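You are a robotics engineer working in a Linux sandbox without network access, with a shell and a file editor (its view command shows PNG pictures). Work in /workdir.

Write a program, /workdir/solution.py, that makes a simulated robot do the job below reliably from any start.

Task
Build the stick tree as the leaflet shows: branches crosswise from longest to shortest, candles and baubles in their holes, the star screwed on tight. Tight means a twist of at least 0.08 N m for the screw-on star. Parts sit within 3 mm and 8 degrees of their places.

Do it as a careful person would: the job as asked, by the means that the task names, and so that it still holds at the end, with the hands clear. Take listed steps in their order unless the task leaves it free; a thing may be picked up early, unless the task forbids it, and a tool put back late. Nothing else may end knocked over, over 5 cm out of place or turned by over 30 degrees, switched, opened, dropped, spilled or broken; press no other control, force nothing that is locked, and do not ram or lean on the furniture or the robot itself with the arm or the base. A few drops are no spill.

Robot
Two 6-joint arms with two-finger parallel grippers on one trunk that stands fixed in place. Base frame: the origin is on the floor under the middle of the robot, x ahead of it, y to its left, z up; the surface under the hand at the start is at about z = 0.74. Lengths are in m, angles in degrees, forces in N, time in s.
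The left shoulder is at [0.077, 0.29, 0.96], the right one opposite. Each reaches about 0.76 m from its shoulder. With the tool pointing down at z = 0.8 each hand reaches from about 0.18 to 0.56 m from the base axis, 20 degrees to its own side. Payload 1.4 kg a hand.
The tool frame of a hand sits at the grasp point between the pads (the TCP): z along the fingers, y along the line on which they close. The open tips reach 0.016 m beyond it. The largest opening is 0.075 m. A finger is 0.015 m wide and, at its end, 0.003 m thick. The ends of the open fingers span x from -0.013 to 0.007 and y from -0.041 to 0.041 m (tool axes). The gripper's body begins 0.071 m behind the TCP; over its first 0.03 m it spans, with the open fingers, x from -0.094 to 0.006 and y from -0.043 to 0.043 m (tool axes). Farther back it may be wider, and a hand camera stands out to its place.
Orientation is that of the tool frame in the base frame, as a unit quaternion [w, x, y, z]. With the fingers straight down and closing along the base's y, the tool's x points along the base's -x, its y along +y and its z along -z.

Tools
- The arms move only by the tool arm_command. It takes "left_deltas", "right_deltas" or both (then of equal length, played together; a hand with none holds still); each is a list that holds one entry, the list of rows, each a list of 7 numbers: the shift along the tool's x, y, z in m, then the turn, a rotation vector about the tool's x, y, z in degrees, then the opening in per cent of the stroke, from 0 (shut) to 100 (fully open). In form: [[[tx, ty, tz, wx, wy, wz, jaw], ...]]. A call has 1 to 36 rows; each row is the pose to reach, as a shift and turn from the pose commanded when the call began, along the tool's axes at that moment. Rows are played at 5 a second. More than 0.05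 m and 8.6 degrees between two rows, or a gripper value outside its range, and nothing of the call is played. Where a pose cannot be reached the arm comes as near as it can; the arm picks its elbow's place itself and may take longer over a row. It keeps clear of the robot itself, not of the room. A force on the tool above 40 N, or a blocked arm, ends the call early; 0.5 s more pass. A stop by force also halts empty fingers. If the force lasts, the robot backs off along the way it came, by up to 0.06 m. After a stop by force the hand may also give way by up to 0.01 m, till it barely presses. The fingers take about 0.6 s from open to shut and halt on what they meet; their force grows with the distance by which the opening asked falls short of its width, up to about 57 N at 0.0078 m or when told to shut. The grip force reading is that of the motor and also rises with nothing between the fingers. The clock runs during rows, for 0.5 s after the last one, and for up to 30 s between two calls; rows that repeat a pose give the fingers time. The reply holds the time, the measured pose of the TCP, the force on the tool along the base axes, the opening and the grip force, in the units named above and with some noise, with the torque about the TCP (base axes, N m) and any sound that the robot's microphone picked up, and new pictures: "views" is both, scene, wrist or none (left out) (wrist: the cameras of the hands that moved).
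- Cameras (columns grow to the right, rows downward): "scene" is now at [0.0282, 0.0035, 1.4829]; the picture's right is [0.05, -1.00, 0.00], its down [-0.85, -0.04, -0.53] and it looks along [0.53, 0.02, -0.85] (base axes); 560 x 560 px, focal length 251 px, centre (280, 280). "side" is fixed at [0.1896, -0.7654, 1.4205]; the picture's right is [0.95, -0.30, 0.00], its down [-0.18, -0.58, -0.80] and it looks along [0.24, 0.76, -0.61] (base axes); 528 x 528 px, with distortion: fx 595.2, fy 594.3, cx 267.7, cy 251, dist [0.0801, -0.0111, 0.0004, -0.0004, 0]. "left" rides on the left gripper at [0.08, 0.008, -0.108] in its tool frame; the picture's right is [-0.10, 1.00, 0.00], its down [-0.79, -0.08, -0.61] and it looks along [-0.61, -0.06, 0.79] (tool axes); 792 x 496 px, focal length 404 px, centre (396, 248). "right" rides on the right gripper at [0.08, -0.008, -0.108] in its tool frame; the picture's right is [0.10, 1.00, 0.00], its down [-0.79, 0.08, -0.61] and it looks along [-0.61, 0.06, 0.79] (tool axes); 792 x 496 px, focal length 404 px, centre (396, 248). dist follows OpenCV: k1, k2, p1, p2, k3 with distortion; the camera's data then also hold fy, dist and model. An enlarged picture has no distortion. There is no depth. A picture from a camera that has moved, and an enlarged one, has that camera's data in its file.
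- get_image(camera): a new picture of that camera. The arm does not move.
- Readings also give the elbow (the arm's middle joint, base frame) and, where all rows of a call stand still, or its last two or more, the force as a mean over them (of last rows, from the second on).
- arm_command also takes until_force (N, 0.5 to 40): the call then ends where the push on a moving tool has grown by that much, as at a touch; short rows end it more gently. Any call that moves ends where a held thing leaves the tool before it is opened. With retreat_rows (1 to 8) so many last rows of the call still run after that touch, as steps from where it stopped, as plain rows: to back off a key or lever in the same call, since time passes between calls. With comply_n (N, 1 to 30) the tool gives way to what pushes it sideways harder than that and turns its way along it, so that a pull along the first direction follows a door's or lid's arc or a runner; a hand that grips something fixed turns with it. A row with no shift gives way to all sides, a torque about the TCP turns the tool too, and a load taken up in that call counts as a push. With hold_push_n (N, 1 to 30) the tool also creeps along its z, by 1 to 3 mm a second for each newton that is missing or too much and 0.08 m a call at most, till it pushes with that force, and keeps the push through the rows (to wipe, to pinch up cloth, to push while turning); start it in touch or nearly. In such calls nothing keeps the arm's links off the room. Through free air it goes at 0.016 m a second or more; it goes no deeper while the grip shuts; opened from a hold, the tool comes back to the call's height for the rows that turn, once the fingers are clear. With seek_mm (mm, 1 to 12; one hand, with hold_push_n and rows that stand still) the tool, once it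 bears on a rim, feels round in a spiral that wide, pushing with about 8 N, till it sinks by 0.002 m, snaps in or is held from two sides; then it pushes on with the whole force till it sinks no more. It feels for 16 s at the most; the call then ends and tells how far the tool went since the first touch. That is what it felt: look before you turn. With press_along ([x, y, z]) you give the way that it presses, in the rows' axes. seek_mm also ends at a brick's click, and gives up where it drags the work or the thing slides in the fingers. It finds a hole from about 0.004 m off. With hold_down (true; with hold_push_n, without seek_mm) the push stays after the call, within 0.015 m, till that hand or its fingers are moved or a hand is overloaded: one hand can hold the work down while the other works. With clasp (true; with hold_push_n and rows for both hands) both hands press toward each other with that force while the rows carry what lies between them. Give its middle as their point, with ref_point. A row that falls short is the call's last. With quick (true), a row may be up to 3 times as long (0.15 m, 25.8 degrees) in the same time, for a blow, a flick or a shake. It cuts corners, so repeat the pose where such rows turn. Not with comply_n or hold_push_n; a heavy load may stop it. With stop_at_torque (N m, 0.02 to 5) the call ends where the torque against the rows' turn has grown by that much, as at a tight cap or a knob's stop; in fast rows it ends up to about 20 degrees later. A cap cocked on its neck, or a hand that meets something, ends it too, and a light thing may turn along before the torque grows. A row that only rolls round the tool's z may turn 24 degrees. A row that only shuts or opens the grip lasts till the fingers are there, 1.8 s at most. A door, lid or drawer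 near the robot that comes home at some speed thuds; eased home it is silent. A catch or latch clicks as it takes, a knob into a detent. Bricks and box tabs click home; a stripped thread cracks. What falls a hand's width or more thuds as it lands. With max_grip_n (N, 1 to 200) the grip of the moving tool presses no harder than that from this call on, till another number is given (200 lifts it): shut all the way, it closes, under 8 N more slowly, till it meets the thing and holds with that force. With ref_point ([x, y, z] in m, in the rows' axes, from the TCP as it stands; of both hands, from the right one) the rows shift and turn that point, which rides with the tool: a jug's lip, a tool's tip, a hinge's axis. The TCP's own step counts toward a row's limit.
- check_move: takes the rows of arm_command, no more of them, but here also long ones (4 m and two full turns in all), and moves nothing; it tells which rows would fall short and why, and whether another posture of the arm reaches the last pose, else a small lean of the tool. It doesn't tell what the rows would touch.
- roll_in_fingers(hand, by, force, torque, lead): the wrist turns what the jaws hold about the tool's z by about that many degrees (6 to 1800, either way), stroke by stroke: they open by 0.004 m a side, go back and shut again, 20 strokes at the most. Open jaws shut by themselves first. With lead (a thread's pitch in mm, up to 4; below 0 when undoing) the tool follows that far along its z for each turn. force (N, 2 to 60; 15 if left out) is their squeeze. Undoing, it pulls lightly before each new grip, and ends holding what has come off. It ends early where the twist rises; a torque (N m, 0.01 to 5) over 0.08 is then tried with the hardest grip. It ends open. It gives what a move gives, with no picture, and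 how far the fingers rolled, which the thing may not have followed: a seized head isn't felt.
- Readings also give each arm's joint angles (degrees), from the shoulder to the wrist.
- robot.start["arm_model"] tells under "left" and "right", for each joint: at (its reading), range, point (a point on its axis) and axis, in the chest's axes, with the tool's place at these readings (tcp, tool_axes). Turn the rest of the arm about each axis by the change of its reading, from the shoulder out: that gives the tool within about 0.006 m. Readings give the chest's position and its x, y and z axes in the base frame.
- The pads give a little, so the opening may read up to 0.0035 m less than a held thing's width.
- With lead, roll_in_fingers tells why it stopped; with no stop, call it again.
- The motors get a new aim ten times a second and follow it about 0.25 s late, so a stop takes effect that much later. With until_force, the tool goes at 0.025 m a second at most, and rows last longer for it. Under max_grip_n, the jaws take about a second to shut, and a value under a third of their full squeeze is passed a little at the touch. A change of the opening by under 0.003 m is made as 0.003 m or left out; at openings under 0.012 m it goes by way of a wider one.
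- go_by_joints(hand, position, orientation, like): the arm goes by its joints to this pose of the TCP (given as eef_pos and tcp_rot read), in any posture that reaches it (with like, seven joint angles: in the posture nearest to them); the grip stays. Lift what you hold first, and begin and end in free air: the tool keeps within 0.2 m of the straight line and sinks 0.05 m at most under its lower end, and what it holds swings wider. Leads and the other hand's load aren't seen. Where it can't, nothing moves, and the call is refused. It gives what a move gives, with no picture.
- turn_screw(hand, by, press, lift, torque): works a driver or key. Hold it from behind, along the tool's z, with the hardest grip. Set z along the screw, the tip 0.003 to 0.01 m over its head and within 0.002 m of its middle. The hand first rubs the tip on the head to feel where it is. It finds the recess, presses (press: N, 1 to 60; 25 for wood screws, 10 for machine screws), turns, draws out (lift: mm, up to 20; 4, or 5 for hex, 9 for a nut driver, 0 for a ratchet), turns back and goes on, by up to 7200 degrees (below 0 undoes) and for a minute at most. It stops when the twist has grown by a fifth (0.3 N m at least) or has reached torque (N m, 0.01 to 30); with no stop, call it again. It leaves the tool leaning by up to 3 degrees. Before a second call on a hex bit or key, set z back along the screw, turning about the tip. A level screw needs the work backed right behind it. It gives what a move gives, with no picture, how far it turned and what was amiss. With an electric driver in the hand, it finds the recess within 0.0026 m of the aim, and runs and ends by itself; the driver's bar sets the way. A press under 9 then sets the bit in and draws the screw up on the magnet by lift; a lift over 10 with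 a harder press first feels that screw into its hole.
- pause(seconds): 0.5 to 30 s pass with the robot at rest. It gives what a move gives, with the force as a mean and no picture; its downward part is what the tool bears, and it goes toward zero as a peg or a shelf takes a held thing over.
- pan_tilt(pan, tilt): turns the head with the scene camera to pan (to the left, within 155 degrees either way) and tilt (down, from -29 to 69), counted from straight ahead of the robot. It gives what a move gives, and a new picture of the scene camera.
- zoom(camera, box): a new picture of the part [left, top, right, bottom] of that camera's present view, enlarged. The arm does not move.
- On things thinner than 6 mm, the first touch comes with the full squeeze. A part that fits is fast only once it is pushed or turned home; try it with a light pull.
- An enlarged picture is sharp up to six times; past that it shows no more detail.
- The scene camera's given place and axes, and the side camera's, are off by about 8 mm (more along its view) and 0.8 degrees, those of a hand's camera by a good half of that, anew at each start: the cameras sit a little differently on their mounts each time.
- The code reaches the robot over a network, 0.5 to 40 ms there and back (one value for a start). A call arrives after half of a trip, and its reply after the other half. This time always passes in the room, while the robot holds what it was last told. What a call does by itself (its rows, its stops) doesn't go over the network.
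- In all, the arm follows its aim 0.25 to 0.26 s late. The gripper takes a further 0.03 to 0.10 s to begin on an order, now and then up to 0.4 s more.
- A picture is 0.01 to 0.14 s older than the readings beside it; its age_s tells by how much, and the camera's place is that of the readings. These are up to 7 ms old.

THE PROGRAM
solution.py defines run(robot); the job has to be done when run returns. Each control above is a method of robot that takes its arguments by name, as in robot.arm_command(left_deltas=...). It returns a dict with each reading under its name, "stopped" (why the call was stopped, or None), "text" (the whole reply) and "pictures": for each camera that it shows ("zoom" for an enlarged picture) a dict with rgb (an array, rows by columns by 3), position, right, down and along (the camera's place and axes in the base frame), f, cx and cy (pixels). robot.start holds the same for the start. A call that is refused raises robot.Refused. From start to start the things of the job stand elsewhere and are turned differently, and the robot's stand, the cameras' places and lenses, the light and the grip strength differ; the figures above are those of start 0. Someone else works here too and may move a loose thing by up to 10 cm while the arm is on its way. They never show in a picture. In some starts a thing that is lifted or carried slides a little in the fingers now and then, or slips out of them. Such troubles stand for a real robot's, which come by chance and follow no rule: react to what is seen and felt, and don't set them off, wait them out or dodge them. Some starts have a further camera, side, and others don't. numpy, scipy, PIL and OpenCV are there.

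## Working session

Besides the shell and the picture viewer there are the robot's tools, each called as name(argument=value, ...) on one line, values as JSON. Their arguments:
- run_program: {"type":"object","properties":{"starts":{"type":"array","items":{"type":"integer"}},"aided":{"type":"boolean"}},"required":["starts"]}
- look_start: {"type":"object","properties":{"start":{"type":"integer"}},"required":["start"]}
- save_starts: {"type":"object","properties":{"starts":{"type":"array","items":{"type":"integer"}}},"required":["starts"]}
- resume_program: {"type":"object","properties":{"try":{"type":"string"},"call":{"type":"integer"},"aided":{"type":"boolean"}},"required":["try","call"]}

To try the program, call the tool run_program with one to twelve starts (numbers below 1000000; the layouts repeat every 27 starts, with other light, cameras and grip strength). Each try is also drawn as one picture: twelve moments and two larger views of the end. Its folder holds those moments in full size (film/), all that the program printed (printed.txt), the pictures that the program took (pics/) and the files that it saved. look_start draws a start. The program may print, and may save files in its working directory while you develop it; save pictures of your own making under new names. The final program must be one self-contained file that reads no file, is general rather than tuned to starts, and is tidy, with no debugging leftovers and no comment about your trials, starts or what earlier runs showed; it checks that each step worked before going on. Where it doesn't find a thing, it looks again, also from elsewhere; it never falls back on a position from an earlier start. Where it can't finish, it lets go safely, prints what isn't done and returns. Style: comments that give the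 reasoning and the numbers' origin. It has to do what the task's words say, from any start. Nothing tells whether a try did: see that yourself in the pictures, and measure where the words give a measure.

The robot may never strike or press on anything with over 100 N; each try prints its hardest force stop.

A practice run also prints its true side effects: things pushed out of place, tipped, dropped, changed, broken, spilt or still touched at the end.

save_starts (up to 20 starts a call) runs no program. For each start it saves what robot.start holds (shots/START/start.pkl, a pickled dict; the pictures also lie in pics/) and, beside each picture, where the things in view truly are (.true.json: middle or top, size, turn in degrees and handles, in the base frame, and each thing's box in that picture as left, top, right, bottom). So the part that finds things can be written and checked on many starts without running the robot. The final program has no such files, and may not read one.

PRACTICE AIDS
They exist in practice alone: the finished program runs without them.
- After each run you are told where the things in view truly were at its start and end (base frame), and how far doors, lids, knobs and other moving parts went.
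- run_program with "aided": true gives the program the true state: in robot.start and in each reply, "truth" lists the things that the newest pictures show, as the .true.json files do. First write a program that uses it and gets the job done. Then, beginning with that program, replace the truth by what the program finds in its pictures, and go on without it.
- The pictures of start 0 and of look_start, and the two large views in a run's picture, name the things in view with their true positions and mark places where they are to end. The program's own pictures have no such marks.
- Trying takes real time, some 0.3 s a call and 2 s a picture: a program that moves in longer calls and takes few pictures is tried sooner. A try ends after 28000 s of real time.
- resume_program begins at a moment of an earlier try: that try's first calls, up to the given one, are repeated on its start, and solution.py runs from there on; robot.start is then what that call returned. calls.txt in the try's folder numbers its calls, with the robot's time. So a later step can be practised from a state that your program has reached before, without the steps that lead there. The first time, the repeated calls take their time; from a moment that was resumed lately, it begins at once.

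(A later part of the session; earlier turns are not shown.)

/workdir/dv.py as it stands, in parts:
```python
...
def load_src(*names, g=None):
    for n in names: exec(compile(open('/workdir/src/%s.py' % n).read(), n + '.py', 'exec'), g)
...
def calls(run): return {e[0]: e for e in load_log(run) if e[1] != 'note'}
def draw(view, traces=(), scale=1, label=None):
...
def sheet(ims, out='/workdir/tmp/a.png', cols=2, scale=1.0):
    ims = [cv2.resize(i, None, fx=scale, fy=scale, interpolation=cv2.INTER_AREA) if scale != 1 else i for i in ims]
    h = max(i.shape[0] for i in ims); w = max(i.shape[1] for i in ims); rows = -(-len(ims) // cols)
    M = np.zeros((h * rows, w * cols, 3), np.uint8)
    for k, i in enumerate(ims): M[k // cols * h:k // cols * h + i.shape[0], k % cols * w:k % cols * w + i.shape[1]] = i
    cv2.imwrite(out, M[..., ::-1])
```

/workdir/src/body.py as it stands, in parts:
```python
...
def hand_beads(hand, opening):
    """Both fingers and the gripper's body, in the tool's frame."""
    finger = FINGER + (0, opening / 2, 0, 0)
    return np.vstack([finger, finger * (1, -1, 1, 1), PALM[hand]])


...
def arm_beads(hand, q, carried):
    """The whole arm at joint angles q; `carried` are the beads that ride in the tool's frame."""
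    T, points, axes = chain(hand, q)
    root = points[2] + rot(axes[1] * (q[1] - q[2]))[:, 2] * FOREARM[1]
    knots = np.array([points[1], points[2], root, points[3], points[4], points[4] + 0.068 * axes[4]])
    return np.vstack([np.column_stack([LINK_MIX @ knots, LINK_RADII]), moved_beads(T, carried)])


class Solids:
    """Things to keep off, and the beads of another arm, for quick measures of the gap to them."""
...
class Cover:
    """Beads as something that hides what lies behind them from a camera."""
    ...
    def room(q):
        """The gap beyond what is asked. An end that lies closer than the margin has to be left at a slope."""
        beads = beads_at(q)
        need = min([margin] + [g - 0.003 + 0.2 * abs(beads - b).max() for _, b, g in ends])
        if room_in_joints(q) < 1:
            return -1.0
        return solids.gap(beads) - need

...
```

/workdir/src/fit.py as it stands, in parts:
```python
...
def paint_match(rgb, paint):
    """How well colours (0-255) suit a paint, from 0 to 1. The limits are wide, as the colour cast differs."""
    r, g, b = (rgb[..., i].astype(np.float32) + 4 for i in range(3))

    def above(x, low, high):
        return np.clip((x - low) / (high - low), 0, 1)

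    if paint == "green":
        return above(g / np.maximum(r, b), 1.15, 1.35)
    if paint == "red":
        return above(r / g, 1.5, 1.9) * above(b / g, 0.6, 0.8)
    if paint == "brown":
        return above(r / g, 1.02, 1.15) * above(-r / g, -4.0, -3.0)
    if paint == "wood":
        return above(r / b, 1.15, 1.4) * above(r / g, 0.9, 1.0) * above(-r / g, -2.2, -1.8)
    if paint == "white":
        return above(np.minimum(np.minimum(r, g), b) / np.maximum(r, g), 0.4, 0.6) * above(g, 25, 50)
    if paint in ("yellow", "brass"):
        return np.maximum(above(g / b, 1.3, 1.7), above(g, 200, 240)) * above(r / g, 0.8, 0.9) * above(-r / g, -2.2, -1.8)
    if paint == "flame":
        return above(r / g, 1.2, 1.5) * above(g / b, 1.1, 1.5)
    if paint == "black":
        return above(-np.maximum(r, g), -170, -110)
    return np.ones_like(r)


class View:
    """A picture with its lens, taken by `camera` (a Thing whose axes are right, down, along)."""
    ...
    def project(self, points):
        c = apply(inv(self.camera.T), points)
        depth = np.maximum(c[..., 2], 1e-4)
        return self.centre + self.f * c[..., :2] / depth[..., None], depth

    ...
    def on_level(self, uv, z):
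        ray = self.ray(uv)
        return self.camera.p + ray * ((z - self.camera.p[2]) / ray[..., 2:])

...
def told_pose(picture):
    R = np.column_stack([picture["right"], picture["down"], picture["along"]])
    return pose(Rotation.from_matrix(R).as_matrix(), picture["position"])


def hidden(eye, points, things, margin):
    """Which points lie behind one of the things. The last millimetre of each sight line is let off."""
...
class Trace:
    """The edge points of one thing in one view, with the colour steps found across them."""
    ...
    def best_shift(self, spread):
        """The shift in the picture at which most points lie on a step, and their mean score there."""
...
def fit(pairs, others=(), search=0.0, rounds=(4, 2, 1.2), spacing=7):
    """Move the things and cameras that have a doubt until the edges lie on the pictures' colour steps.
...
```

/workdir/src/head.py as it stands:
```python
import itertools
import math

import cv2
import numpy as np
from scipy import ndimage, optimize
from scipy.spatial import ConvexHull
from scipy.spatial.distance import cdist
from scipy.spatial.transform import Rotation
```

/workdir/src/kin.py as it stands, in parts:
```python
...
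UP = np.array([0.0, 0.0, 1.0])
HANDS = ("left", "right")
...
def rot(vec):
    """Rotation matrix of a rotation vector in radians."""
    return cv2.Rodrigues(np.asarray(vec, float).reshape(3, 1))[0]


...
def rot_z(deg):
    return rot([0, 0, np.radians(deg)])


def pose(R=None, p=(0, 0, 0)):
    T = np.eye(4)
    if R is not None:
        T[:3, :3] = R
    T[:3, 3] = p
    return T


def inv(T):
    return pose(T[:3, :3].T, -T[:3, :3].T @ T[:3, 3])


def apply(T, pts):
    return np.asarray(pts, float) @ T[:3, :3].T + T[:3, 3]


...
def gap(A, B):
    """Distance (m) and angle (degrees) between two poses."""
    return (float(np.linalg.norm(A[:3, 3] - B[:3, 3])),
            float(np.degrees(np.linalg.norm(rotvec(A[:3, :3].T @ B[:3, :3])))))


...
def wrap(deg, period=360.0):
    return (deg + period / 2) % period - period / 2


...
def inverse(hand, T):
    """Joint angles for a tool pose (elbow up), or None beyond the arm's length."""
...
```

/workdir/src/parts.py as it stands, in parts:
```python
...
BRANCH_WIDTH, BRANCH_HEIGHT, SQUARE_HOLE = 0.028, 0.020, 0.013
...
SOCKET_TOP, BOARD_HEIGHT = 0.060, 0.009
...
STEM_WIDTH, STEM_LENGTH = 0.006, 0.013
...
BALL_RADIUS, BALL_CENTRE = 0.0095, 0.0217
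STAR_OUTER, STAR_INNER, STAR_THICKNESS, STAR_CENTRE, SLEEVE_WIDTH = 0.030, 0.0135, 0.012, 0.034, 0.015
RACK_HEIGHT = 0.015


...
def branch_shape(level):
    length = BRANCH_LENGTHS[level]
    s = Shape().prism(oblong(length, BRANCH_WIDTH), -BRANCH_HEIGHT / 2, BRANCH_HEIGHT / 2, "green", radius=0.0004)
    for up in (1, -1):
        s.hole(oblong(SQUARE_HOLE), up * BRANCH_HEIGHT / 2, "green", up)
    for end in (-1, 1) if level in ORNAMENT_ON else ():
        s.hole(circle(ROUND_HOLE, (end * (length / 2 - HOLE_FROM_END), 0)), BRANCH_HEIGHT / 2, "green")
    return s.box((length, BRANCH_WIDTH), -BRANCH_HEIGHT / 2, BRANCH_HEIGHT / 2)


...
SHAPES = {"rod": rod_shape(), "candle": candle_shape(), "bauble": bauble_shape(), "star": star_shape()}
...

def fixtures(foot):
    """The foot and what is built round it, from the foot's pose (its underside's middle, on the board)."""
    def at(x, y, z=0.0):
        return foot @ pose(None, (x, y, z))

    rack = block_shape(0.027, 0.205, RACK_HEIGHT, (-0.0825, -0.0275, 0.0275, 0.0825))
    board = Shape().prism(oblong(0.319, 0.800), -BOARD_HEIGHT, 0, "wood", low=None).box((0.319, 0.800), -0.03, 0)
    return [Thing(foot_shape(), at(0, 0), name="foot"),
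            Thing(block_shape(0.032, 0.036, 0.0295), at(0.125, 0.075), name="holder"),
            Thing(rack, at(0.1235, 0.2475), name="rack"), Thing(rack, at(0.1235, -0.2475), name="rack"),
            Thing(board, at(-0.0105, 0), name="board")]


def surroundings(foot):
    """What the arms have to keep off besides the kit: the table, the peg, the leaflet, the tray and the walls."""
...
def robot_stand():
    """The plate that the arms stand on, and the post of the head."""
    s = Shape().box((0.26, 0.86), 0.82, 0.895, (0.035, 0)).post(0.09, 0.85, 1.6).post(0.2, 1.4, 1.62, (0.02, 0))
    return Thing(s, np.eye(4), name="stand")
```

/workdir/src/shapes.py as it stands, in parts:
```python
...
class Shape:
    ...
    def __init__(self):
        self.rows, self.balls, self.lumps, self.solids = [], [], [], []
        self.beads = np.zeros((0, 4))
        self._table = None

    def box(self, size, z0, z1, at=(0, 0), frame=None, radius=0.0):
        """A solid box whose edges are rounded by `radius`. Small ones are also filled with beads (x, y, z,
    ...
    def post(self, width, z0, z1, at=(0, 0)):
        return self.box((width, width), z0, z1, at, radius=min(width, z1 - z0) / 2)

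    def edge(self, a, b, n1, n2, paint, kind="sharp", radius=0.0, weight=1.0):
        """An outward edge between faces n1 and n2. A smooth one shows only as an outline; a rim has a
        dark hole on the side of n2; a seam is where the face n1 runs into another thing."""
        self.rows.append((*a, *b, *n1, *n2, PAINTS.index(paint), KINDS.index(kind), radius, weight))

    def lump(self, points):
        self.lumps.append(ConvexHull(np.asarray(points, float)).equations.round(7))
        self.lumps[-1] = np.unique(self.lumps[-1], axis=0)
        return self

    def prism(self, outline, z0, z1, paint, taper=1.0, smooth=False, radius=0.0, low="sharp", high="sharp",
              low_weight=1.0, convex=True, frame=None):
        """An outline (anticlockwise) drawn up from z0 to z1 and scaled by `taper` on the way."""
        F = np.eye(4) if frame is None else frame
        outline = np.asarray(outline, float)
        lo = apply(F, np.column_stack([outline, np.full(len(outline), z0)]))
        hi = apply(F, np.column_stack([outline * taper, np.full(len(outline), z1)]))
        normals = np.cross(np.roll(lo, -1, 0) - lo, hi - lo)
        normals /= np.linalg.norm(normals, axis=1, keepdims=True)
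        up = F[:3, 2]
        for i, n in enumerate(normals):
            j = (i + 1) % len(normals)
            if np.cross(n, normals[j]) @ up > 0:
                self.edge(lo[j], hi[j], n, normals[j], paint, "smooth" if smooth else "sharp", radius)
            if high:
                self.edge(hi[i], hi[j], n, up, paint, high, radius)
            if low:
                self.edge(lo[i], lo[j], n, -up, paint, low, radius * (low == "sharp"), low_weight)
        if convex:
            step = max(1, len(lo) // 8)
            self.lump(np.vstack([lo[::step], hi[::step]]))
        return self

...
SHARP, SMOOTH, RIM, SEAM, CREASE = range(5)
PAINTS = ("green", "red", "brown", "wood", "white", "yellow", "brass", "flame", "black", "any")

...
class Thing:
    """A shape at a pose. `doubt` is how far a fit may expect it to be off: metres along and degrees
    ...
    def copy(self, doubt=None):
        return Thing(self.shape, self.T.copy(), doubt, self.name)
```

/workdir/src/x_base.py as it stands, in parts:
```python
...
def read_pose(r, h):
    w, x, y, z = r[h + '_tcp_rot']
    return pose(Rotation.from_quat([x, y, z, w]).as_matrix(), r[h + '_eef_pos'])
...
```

View /workdir/tmp/a.png

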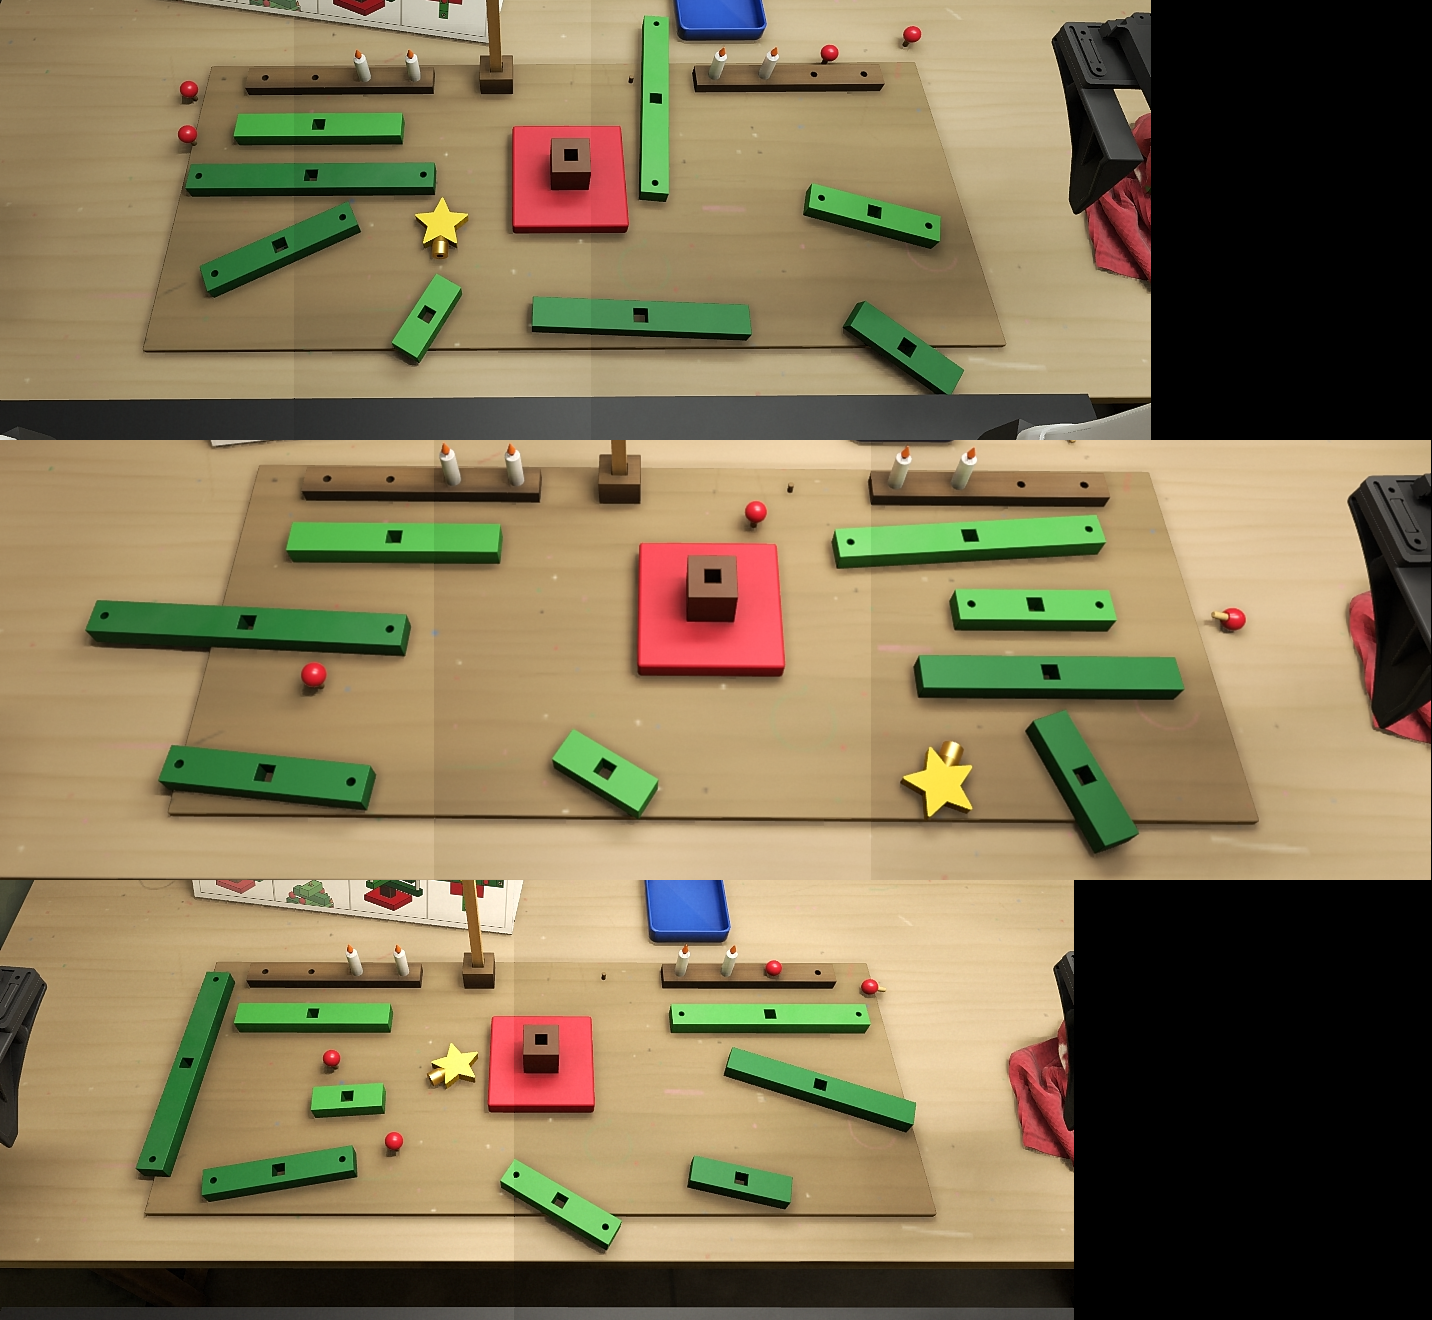

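```bash
cd /workdir && cat > src/survey.py <<'E'
# ---------------------------------------------------------------- finding the parts

BOARD_TOP = 0.749  # the task gives the table at 0.74; the arms' calibration takes up any difference
LYING = rot([0, np.pi / 2, 0])  # lays a part's upright direction along x


def stitched(pictures):
    """Enlarged pictures from one camera as one picture, blended where they overlap."""
    f = pictures[0]["f"]
    spans = np.array([[-p["cx"], -p["cy"], p["rgb"].shape[1] - p["cx"], p["rgb"].shape[0] - p["cy"]]
                      for p in pictures]) * [[f / p["f"]] for p in pictures]
    corner = spans[:, :2].min(0)
    size = tuple(int(v) for v in spans[:, 2:].max(0) - corner)
    total = np.zeros((size[1], size[0], 4), np.float32)
    for picture, span in zip(pictures, spans):
        ramps = [np.minimum(np.arange(1, n + 1), np.arange(n, 0, -1)) for n in picture["rgb"].shape[:2]]
        weight = np.outer(*ramps).astype(np.float32)[..., None]
        k = f / picture["f"]
        move = np.column_stack([k * np.eye(2), span[:2] - corner + (k - 1) / 2])
        total += cv2.warpAffine(np.dstack([picture["rgb"] * weight, weight]), move, size)
    rgb = np.rint(total[..., :3] / np.maximum(total[..., 3:], 1e-6)).astype(np.uint8)
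    return dict(pictures[0], rgb=rgb, cx=-corner[0], cy=-corner[1])


def patches(mask, least):
    """The pixels (column, row) of each connected patch with at least so many, largest first."""
    count, labels, stats, _ = cv2.connectedComponentsWithStats(mask.astype(np.uint8))
    found = []
    for i in sorted(range(1, count), key=lambda i: -stats[i, 4]):
        x, y, w, h, area = stats[i]
        if area >= least:
            found.append(np.argwhere(labels[y:y + h, x:x + w] == i)[:, ::-1] + (x, y))
    return found


def silhouettes(view, things, grow=0):
    """The pixels that the things cover."""
    mask = np.zeros(view.rgb.shape[:2], np.uint8)
    for thing in things:
        for corners in thing.shape.corners:
            uv, depth = view.project(apply(thing.T, corners))
            if depth.min() > 0.02:
                cv2.fillConvexPoly(mask, cv2.convexHull(np.rint(uv).astype(np.int32)), 1)
    return cv2.dilate(mask, np.ones((2 * grow + 1,) * 2, np.uint8)) > 0


def agreement(traces):
    """The share of all the traces' points that lie on a clear colour step."""
    weights = [t.weight.sum() for t in traces]
    return float(np.dot(weights, [t.agreement() for t in traces]) / max(sum(weights), 8))


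def best_fit(views, guesses, others, search, keep=3):
    """The guess that suits the views best once it is fitted, with its agreement."""
    if len(guesses) > keep:
        def promise(guess):
            traces = [Trace(view, guess, others, 4, 5) for view in views]
            return sum(t.weight.sum() * t.best_shift(1)[1] for t in traces if t.n) / max(8, sum(t.weight.sum() for t in traces))
        guesses = sorted(guesses, key=promise, reverse=True)[:keep]
    scores = [agreement(fit([(view, guess) for view in views], others, search, (3, 2, 1.2), 5)) for guess in guesses]
    return guesses[int(np.argmax(scores))], max(scores)


def find_foot(view):
    """The foot's pose from the red patch that comes nearest to its plate's size, or None."""
    found = []
    for pixels in patches(paint_match(view.soft, "red") > 0.5, 100):
        (x, y), sides, angle = cv2.minAreaRect(view.on_level(pixels, BOARD_TOP + 0.018)[:, :2].astype(np.float32))
        found.append((abs(np.array(sides) - 0.118).max(), pose(rot_z(wrap(angle, 90)), (x, y, BOARD_TOP))))
    misfit, T = min(found, key=lambda f: f[0], default=(1, None))
    return T if misfit < 0.025 else None


class Bench:
    """All that is known of the table: what is fixed, the loose parts and the parts that are built in."""

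    def __init__(self, foot):
        self.foot = foot
        self.fixed = fixtures(foot)
        self.room = [surroundings(foot), robot_stand()]
        self.loose, self.built = [], []

    def things(self, but=()):
        return [t for t in self.fixed + self.built + self.loose if not any(t is b for b in but)]

    def floor(self, p):
        """The height of the board or table under a point."""
        x, y, _ = apply(inv(self.foot), p)
        return BOARD_TOP if -0.170 < x < 0.149 and abs(y) < 0.4 else BOARD_TOP - BOARD_HEIGHT

    def on_floor(self, view, uv, height):
        """Where a sight line is `height` above the board or table."""
        return view.on_level(uv, self.floor(view.on_level(uv, BOARD_TOP + height)) + height)

    def on_table(self, p):
        x, y, _ = apply(inv(self.foot), p)
        return -0.26 < x < 0.45 and abs(y) < 0.75 and not (x > 0.268 and -0.03 < y < 0.43)  # not on the leaflet

    def rack_holes(self):
        """Poses of an ornament in each hole of the racks."""
        return [rack.T @ pose(None, (0, y, RACK_HEIGHT - STEM_LENGTH))
                for rack in self.fixed if rack.name == "rack" for y in RACK_HOLES]

    def unexplained(self, view, paint, least, covers):
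        """Patches of a paint, of at least `least` square metres, that no known thing accounts for."""
        mask = (paint_match(view.soft, paint) > 0.5) & ~silhouettes(view, self.things()[:4] + self.things()[5:], 2)
        found = []
        for pixels in patches(mask, 12):
            p = view.on_level(pixels.mean(0), BOARD_TOP + 0.01)
            area = len(pixels) * (np.linalg.norm(p - view.camera.p) / view.f) ** 2
            if area > least and self.on_table(p) and not hidden(view.camera.p, p[None], covers, 0)[0]:
                found.append((pixels, area))
        return found

    def branch_guesses(self, view, names, covers):
        """For each square hole in green, and each green patch, the branches that could lie there."""
        for pixels, _ in self.unexplained(view, "green", 4e-4, covers):
            mask = np.zeros(view.rgb.shape[:2], np.uint8)
            mask[pixels[:, 1], pixels[:, 0]] = 1
            filled = np.zeros_like(mask)
            cv2.drawContours(filled, cv2.findContours(mask, cv2.RETR_EXTERNAL, cv2.CHAIN_APPROX_SIMPLE)[0], -1, 1, -1)
            scale = view.f / np.linalg.norm(view.on_level(pixels.mean(0), BOARD_TOP) - view.camera.p)
            dark = (filled > 0) & (view.soft[..., 1] < 0.5 * np.percentile(view.soft[mask > 0, 1], 70))
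            holes = [h.mean(0) for h in patches(dark, 6e-5 * scale ** 2) if np.ptp(h, axis=0).max() < 0.024 * scale]
            for seed, height in [(h, BRANCH_HEIGHT) for h in holes] + [(pixels.mean(0), 0.013)]:
                p = view.on_level(seed, BOARD_TOP + height)
                yaws, steps = np.radians(np.arange(0, 180, 1.5)), np.arange(-0.14, 0.1401, 0.002)
                along = np.column_stack([np.cos(yaws), np.sin(yaws), 0 * yaws])[:, None, None]
                strip = p + along * steps[:, None, None] + np.cross(UP, along) * np.array([-0.009, 0.009])[:, None]
                uv = np.clip(np.rint(view.project(strip)[0]).astype(int), 0, view.size - 1)
                green = filled[uv[..., 1], uv[..., 0]].all(2)
                both = (green & green[:, ::-1])[:, len(steps) // 2:].cumprod(1).sum(1)
                widest = np.flatnonzero(both >= both.max() - 1)
                yaw = np.degrees(np.angle(np.exp(2j * yaws[widest]).sum()) / 2)
                length = 0.004 * both.max() - 0.006
                rolls = (0,) if height == BRANCH_HEIGHT else (0, np.pi / 2)
                yield [part(name, pose(rot_z(yaw) @ rot([roll, 0, 0]), (*p[:2], BOARD_TOP + 0.009)))
                       for name in names for roll in rolls if abs(SHAPES[name].length - length) < 0.022]

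    def guesses(self, view, kind, names, covers):
        """Groups of poses, each group for one place where a part of this kind may be."""
        if kind == "branch":
            yield from self.branch_guesses(view, names, covers)
        elif kind == "rod":
            yield [part(kind, self.fixed[1].T.copy(), SEATED)]
        elif kind == "candle":
            yield from ([part(kind, T, SEATED)] for T in self.rack_holes())
        elif kind == "bauble":
            for pixels, area in self.unexplained(view, "red", 0.8e-4, covers):
                if area < 6e-4:
                    p = self.on_floor(view, pixels.mean(0), BALL_CENTRE)
                    yield [part(kind, pose(None, p - BALL_CENTRE * UP))]
        elif kind == "star":
            for pixels, area in self.unexplained(view, "star", 4e-4, covers):
                p = self.on_floor(view, pixels.mean(0), 0.010) - 0.004 * UP
                turns = [rot_z(yaw) @ LYING @ rot_z(90) for yaw in range(0, 360, 12)]
                if area < 25e-4:
                    yield [part(kind, pose(R, p - 0.032 * R[:, 2])) for R in turns]

    def look_over(self, view, wanted, covers):
        """Bring the loose parts up to date from a view. `wanted` names all that should lie about."""
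        for thing in list(self.loose):
            trace, = fit([(view, thing.copy(NUDGED))], self.things([thing]) + covers, 0, (1.5,), 5)
            if trace.n > 0.4 * trace.expected > 0 and trace.agreement() < 0.35:
                self.loose.remove(thing)
        for kind in ("branch", "star", "bauble", "candle", "rod"):
            for _ in range(2):  # a part that lies against another shows better once that one is known
                missing = [name for name in self.missing(wanted) if name.startswith(kind)]
                for group in list(self.guesses(view, kind, sorted(set(missing)), covers)) if missing else ():
                    group = [g for g in group if g.name in missing and not self.taken(g)]
                    if group:
                        best, score = best_fit([view], group, self.things() + covers, 0.004, 4)
                        if score > 0.45 and not self.taken(best):
                            best.score = score
                            self.loose.append(best)
                            missing.remove(best.name)

    def missing(self, wanted):
        return list((Counter(wanted) - Counter(t.name for t in self.loose)).elements())

    def taken(self, thing):
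        """Whether another part already fills this one's middle."""
        middle = np.append(apply(thing.T, thing.shape.beads[:, :3].mean(0)), 0)[None]
        return bool(self.loose + self.built) and Solids(self.loose + self.built).gap(middle) < 0.001
E
python3 - <<'E'
s=open('/workdir/src/shapes.py').read()
s=s.replace("self.rows, self.balls, self.lumps, self.solids = [], [], [], []","self.rows, self.balls, self.lumps, self.corners, self.solids = [], [], [], [], []")
s=s.replace('''        self.lumps.append(ConvexHull(np.asarray(points, float)).equations.round(7))
        self.lumps[-1] = np.unique(self.lumps[-1], axis=0)
''','''        self.corners.append(np.asarray(points, float))
        self.lumps.append(np.unique(ConvexHull(self.corners[-1]).equations.round(7), axis=0))
''')
s=s.replace('"yellow", "brass", "flame"','"yellow", "star", "brass", "flame"')
open('/workdir/src/shapes.py','w').write(s)
s=open('/workdir/src/fit.py').read()
s=s.replace('''    if paint == "flame":''','''    if paint == "star":
        return above(g / b, 1.6, 2.0) * above(r / g, 0.85, 0.95) * above(-r / g, -1.5, -1.35) * above(g, 90, 130)
    if paint == "flame":''')
open('/workdir/src/fit.py','w').write(s)
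s=open('/workdir/src/parts.py').read()
s=s.replace("RACK_HEIGHT = 0.015\n","RACK_HEIGHT, RACK_HOLES = 0.015, (-0.0825, -0.0275, 0.0275, 0.0825)\n").replace("RACK_HEIGHT, (-0.0825, -0.0275, 0.0275, 0.0825))\n    board","RACK_HEIGHT, RACK_HOLES)\n    board")
s=s.replace("    return s.box((length, BRANCH_WIDTH)","    s.length = length\n    return s.box((length, BRANCH_WIDTH)")
s=s.replace('''

def fixtures(foot):''','''
# How far a fit may move a part (m along, degrees about the base axes): one that was just found, one that
# stands in a hole, and one that was measured before.
FOUND = ((0.01, 0.01, 0.004), (6, 6, 10))
SEATED = ((0.001, 0.001, 0.0005), (1, 1, 2))
NUDGED = (0.001, 1)


def part(name, T, doubt=FOUND):
    return Thing(SHAPES[name], T, doubt, name)


def fixtures(foot):''')
open('/workdir/src/parts.py','w').write(s)
s=open('/workdir/src/head.py').read()
s=s.replace("import math\n","import math\nfrom collections import Counter\n")
open('/workdir/src/head.py','w').write(s)
E
cat > t11.py <<'E'
from dv import *
load_src('head','kin','shapes','fit','parts','body','survey','x_base',g=globals())
import time
ALL=['rod','star']+['branch %d'%i for i in range(1,9)]+['candle','bauble']*4
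def survey(d,verbose=True):
    C=calls(d); Z=[e[3]['pictures']['zoom'] for e in C.values() if e[1]=='zoom']
    for z in Z: z['rgb']=z['rgb']
    t=time.time(); pic=stitched(Z); told=told_pose(pic); cam=Thing(None,told.copy(),(0.02,2)); v=View(pic,cam)
    F=find_foot(v); b=Bench(F)
    tr=fit([(v,x) for x in b.fixed[:4]],search=0.012,rounds=(4,3)); tr=fit([(v,x) for x in b.fixed],search=0.0,rounds=(3,2,1.2))
    a0=[round(x.agreement(),2) for x in tr]; cam.doubt=None; t1=time.time()
    b.look_over(v,ALL,[]); t2=time.time()
    truth=C[0][3]['truth']+C[max(k for k in C if C[k][1]=='get_image')][3]['truth']; rod=[x for x in truth if 'rod' in x['name']][0]
    G=pose(None,np.array([*rod['centre'][:2],0.749])-[0.125,0.075,0])@inv(F)
    err=[]
    for x in b.loose:
        c=apply(G@x.T,[0,0,{'rod':0.106,'candle':0.032,'bauble':0.0155}.get(x.name,0)]); n=min(truth,key=lambda y:np.linalg.norm(y['centre']-c)); e=np.linalg.norm(n['centre']-c)*1000
        err.append('%s %.2f/%.1f'%(x.name[:3]+x.name[-1],x.score,e))
    if verbose: print(d,a0,'t %.1f %.1f'%(t1-t,t2-t1),'missing',b.missing(ALL),'\n   ',' '.join(err))
    return b,v,G,C
if __name__=='__main__':
  ims=[]
  for d in sorted(glob.glob('runs/00[67]*')):
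    b,v,G,C=survey(d)
    ims.append(draw(v,fit([(v,x.copy()) for x in b.things()],rounds=(1.2,),spacing=5))[60:500])
  sheet(ims[1:2]+ims[4:6],cols=1)
E
python3 t11.py
```

```text
runs/006_start0 [0.99, 0.93, 0.87, 0.89, 0.79] t 0.1 0.4 missing [] 
    bra1 0.95/2.3 bra2 0.97/1.3 bra3 0.98/1.0 bra4 0.99/1.5 bra5 1.00/4.2 bra6 0.76/1.6 bra7 0.99/0.8 bra8 0.95/0.9 star 0.91/74.8 baue 0.75/0.6 baue 0.88/104.8 baue 0.88/0.7 baue 0.53/5.6 cane 0.90/0.3 cane 0.91/0.2 cane 0.92/0.3 cane 0.99/0.2 rodd 1.00/1.1
runs/006_start1 [0.99, 0.91, 0.91, 0.89, 0.7] t 0.1 0.4 missing [] 
    bra1 0.99/1.7 bra3 0.95/0.4 bra2 0.95/1.5 bra5 0.95/1.9 bra4 0.98/1.0 bra6 0.95/0.5 bra7 0.93/1.0 bra8 0.96/2.0 star 0.93/86.3 baue 0.71/0.6 baue 0.80/0.9 baue 0.92/112.3 baue 0.80/148.7 cane 0.97/0.4 cane 0.84/0.5 cane 0.99/0.4 cane 0.93/0.5 rodd 0.91/1.6
runs/006_start2 [1.0, 0.9, 0.89, 0.53, 0.76] t 0.1 0.3 missing ['star', 'branch 1'] 
    bra3 0.92/1.9 bra4 0.87/1.6 bra2 0.96/0.6 bra5 0.95/2.2 bra6 0.95/1.5 bra7 0.98/0.7 bra8 0.96/1.5 baue 0.73/0.4 baue 0.78/17.0 baue 0.93/74.2 baue 0.50/0.6 cane 0.90/0.3 cane 0.90/0.5 cane 0.95/0.2 cane 0.99/0.3 rodd 0.70/1.3
runs/006_start4 [0.94, 0.93, 0.88, 0.88, 0.86] t 0.1 0.3 missing ['star'] 
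    bra1 0.98/2.3 bra3 1.00/1.6 bra2 1.00/0.8 bra4 0.99/2.1 bra5 0.99/0.6 bra6 0.96/1.7 bra7 0.69/2.8 bra8 0.80/2.8 baue 0.88/0.5 baue 0.82/0.4 baue 0.88/152.5 baue 1.00/0.6 cane 0.83/0.3 cane 0.86/0.2 cane 0.99/0.2 cane 0.95/0.3 rodd 0.72/1.0
runs/007_start11 [1.0, 0.95, 0.87, 0.88, 0.88] t 0.1 0.4 missing [] 
    bra1 0.97/1.8 bra3 1.00/1.5 bra5 1.00/1.6 bra4 0.97/1.9 bra2 0.98/2.5 bra6 0.98/1.7 bra7 0.92/0.3 bra8 0.91/1.5 star 0.90/62.2 baue 0.87/0.5 baue 0.73/0.3 baue 0.93/110.0 baue 0.93/0.6 cane 0.82/0.2 cane 0.84/0.2 cane 0.98/0.2 cane 0.99/0.3 rodd 0.91/0.8
runs/007_start19 [0.97, 0.96, 0.9, 0.92, 0.77] t 0.1 0.4 missing [] 
    bra1 0.97/2.8 bra3 0.95/4.5 bra2 0.96/2.2 bra5 0.71/1.8 bra4 0.98/3.3 bra6 0.96/2.2 bra7 0.94/1.5 bra8 0.79/1.8 star 0.96/102.5 baue 0.73/0.7 baue 0.87/0.6 baue 0.93/156.7 baue 0.87/0.9 cane 0.83/0.3 cane 0.89/0.2 cane 0.93/0.3 cane 0.88/0.6 rodd 0.89/1.2
runs/007_start23 [1.0, 0.94, 0.85, 0.88, 0.69] t 0.1 0.3 missing ['star', 'branch 5', 'bauble'] 
    bra1 0.98/2.7 bra3 1.00/0.5 bra2 0.94/1.0 bra4 0.97/2.0 bra7 0.82/2.6 bra6 0.97/1.5 bra8 0.80/0.5 baue 0.76/0.6 baue 0.73/0.5 baue 0.71/0.6 cane 0.83/0.4 cane 0.88/0.2 cane 0.96/0.3 cane 0.94/0.3 rodd 0.84/0.3
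runs/007_start9 [0.99, 0.92, 0.9, 0.91, 0.9] t 0.1 0.5 missing [] 
    bra1 0.90/1.4 bra3 0.97/2.5 bra2 0.98/3.0 bra5 0.99/1.7 bra4 0.95/1.6 bra7 0.92/0.9 bra6 0.98/1.5 bra8 0.97/1.8 star 0.91/92.0 baue 0.76/0.6 baue 0.71/160.2 baue 0.82/0.5 baue 0.67/12.2 cane 0.84/0.1 cane 0.82/0.1 cane 0.92/0.2 cane 0.92/0.2 rodd 1.00/0.3
```

```bash
cd /workdir && cat > t12.py <<'E'
from t11 import *
ims=[]
for d in ('runs/006_start2','runs/006_start4','runs/007_start23'):
    b,v,G,C=survey(d,False); im=draw(v,fit([(v,x.copy()) for x in b.things()],rounds=(1.2,),spacing=9)); ims.append(im[40:520])
sheet(ims,cols=1,scale=0.75)
E
python3 t12.py
```

```text
(no output)
```

View /workdir/tmp/a.png

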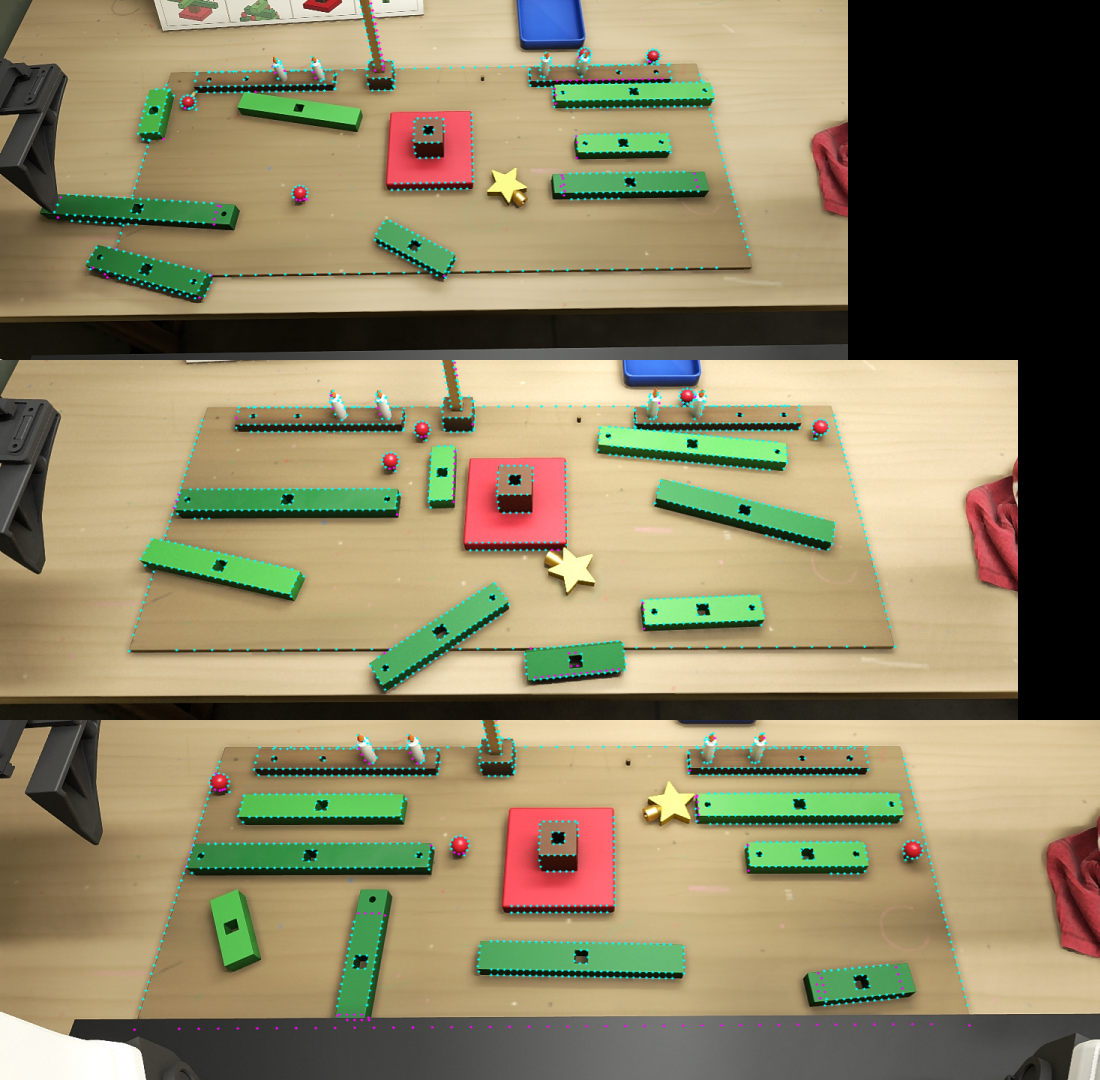

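```bash
cd /workdir && python3 - <<'E'
s=open('/workdir/src/survey.py').read()
a=s.index('    def unexplained('); b=s.index('    def missing(')
s=s[:a]+'''    def unexplained(self, view, mask, least, covers):
        """Patches in a mask, of at least `least` square metres, that no known thing accounts for."""
        found = []
        for pixels in patches(mask & ~silhouettes(view, [t for t in self.things() if t.name != "board"], 2), 12):
            p = view.on_level(pixels.mean(0), BOARD_TOP + 0.01)
            area = len(pixels) * (np.linalg.norm(p - view.camera.p) / view.f) ** 2
            ahead = (p - view.camera.p) @ view.camera.T[:3, 2] > 0
            if ahead and area > least and self.on_table(p) and not hidden(view.camera.p, p[None], covers, 0)[0]:
                found.append((pixels, area))
        return found

    def branch_guesses(self, view, names, covers):
        """For each square hole in green, and each green patch, the branches that could lie there."""
        for pixels, _ in self.unexplained(view, paint_match(view.soft, "green") > 0.5, 4e-4, covers):
            mask = np.zeros(view.rgb.shape[:2], np.uint8)
            mask[pixels[:, 1], pixels[:, 0]] = 1
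            filled = np.zeros_like(mask)
            cv2.drawContours(filled, cv2.findContours(mask, cv2.RETR_EXTERNAL, cv2.CHAIN_APPROX_SIMPLE)[0], -1, 1, -1)
            scale = view.f / np.linalg.norm(view.on_level(pixels.mean(0), BOARD_TOP) - view.camera.p)
            dark = (filled > 0) & (view.soft[..., 1] < 0.5 * np.percentile(view.soft[mask > 0, 1], 70))
            holes = [h.mean(0) for h in patches(dark, 6e-5 * scale ** 2) if np.ptp(h, axis=0).max() < 0.024 * scale]
            for seed, height in [(h, BRANCH_HEIGHT) for h in holes] + [(pixels.mean(0), 0.013)]:
                # Its heading is the one along which a strip stays green farthest to both sides.
                p = view.on_level(seed, BOARD_TOP + height)
                yaws, steps = np.radians(np.arange(0, 180, 1.5)), np.arange(-0.14, 0.1401, 0.002)
                along = np.column_stack([np.cos(yaws), np.sin(yaws), 0 * yaws])[:, None, None]
                strip = p + along * steps[:, None, None] + np.cross(UP, along) * np.array([-0.009, 0.009])[:, None]
                uv = np.clip(np.rint(view.project(strip)[0]).astype(int), 0, view.size - 1)
                green = filled[uv[..., 1], uv[..., 0]].all(2)
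                reach = np.array([side[:, len(steps) // 2:].cumprod(1).sum(1) for side in (green, green[:, ::-1])])
                best = np.flatnonzero(reach.sum(0) >= reach.sum(0).max() - 2)
                yaw = np.degrees(np.angle(np.exp(2j * yaws[best]).sum()) / 2)
                lengths = 0.004 * reach[:, best].max(1) - 0.006
                rolls = (0,) if height == BRANCH_HEIGHT else (0, np.pi / 2)
                yield [part(name, pose(rot_z(yaw) @ rot([roll, 0, 0]), (*p[:2], BOARD_TOP + 0.009)))
                       for name in names for roll in rolls if abs(SHAPES[name].length - lengths).min() < 0.02]

    def guesses(self, view, kind, names, covers):
        """Groups of poses, each group for one place where a part of this kind may be."""
        if kind == "branch":
            yield from self.branch_guesses(view, names, covers)
        elif kind == "rod":
            yield [part(kind, self.fixed[1].T.copy(), SEATED)]
        elif kind == "candle":
            yield from ([part(kind, T, SEATED)] for T in self.rack_holes())
        elif kind == "bauble":
            for pixels, area in self.unexplained(view, paint_match(view.soft, "red") > 0.5, 0.8e-4, covers):
                if area < 6e-4:
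                    p = self.on_floor(view, pixels.mean(0), BALL_CENTRE)
                    yield [part(kind, pose(None, p - BALL_CENTRE * UP))]
        elif kind == "star":
            # In bright light the star is as pale as the wood, but always yellower than what is round it.
            yellow = np.clip(view.soft[..., :2].min(2) - view.soft[..., 2], 0, 255).astype(np.uint8)
            mask = yellow > cv2.medianBlur(yellow, 2 * int(0.08 * view.f) + 1) + 22.0
            for pixels, area in self.unexplained(view, mask, 4e-4, covers):
                p = self.on_floor(view, pixels.mean(0), 0.010) - 0.004 * UP
                turns = [rot_z(yaw) @ LYING @ rot_z(90) for yaw in range(0, 360, 12)]
                if area < 25e-4:
                    yield [part(kind, pose(R, p - 0.032 * R[:, 2])) for R in turns]

    def look_over(self, view, wanted, covers):
        """Bring the loose parts up to date from a view. `wanted` names all that should lie about."""
        covers = covers + self.room[1:]
        for thing in list(self.loose):
            trace, = fit([(view, thing.copy(NUDGED))], self.things([thing]) + covers, 0, (1.5,), 5)
            if trace.n > 0.4 * trace.expected > 0 and trace.agreement() < 0.35:
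                self.loose.remove(thing)
        for kind in ("branch", "star", "bauble", "candle", "rod"):
            for _ in range(2):  # a part that lies against another shows better once that one is known
                missing = [name for name in self.missing(wanted) if name.startswith(kind)]
                groups = self.guesses(view, kind, sorted(set(missing)), covers) if missing else ()
                found = [best_fit([view], group, self.things() + covers, 0.004, 4) for group in groups if group]
                for thing, score in sorted(found, key=lambda f: -f[1]):
                    if score > 0.45 and thing.name in missing and not self.taken(thing):
                        thing.score = score
                        self.loose.append(thing)
                        missing.remove(thing.name)

'''+s[b:]
open('/workdir/src/survey.py','w').write(s)
s=open('/workdir/src/fit.py').read()
a=s.index('    if paint == "star":'); b=s.index('    if paint == "flame":'); s=s[:a]+s[b:]
open('/workdir/src/fit.py','w').write(s)
s=open('/workdir/src/shapes.py').read()
s=s.replace('"yellow", "star", "brass"','"yellow", "brass"')
s=s.replace('''              low_weight=1.0, convex=True, frame=None):''','''              low_weight=1.0, end_weight=1.0, convex=True, frame=None):''')
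s=s.replace('''            if high:
                self.edge(hi[i], hi[j], n, up, paint, high, radius)
            if low:
                self.edge(lo[i], lo[j], n, -up, paint, low, radius * (low == "sharp"), low_weight)''','''            weight = end_weight if abs(n[0]) > 0.99 else 1.0
            if high:
                self.edge(hi[i], hi[j], n, up, paint, high, radius, weight)
            if low:
                self.edge(lo[i], lo[j], n, -up, paint, low, radius * (low == "sharp"), weight * low_weight)''')
open('/workdir/src/shapes.py','w').write(s)
s=open('/workdir/src/parts.py').read()
s=s.replace('''BRANCH_HEIGHT / 2, "green", radius=0.0004)''','''BRANCH_HEIGHT / 2, "green", radius=0.0004,
                      end_weight=3)  # only the ends tell the branches apart''')
s=s.replace('''.post(0.2, 1.4, 1.62, (0.02, 0))
''','''.post(0.2, 1.4, 1.62, (0.02, 0))
    s.lump(list(itertools.product((-0.095, 0.168), (-0.43, 0.43), (0.82, 0.895))))
''')
open('/workdir/src/parts.py','w').write(s)
s=open('/workdir/t11.py').read()
s=s.replace("b.look_over(v,ALL,[])","r=C[4][3]; b.look_over(v,ALL,[Cover(arm_beads(h,inverse(h,read_pose(r,h)),hand_beads(h,0.075)),0.01) for h in HANDS])")
open('/workdir/t11.py','w').write(s)
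E
python3 t11.py | grep -v bra1
```

```text
runs/006_start0 [0.99, 0.93, 0.87, 0.89, 0.79] t 0.1 1.0 missing [] 
runs/006_start1 [0.99, 0.91, 0.91, 0.89, 0.7] t 0.1 0.8 missing [] 
runs/006_start2 [1.0, 0.9, 0.89, 0.53, 0.76] t 0.1 0.9 missing [] 
runs/006_start4 [0.94, 0.93, 0.88, 0.88, 0.86] t 0.1 1.5 missing ['star'] 
runs/007_start11 [1.0, 0.95, 0.87, 0.88, 0.88] t 0.1 0.9 missing [] 
runs/007_start19 [0.97, 0.96, 0.9, 0.92, 0.77] t 0.1 0.6 missing [] 
runs/007_start23 [1.0, 0.94, 0.85, 0.88, 0.69] t 0.1 1.0 missing ['bauble'] 
runs/007_start9 [0.99, 0.92, 0.9, 0.91, 0.9] t 0.1 1.1 missing [] 
```

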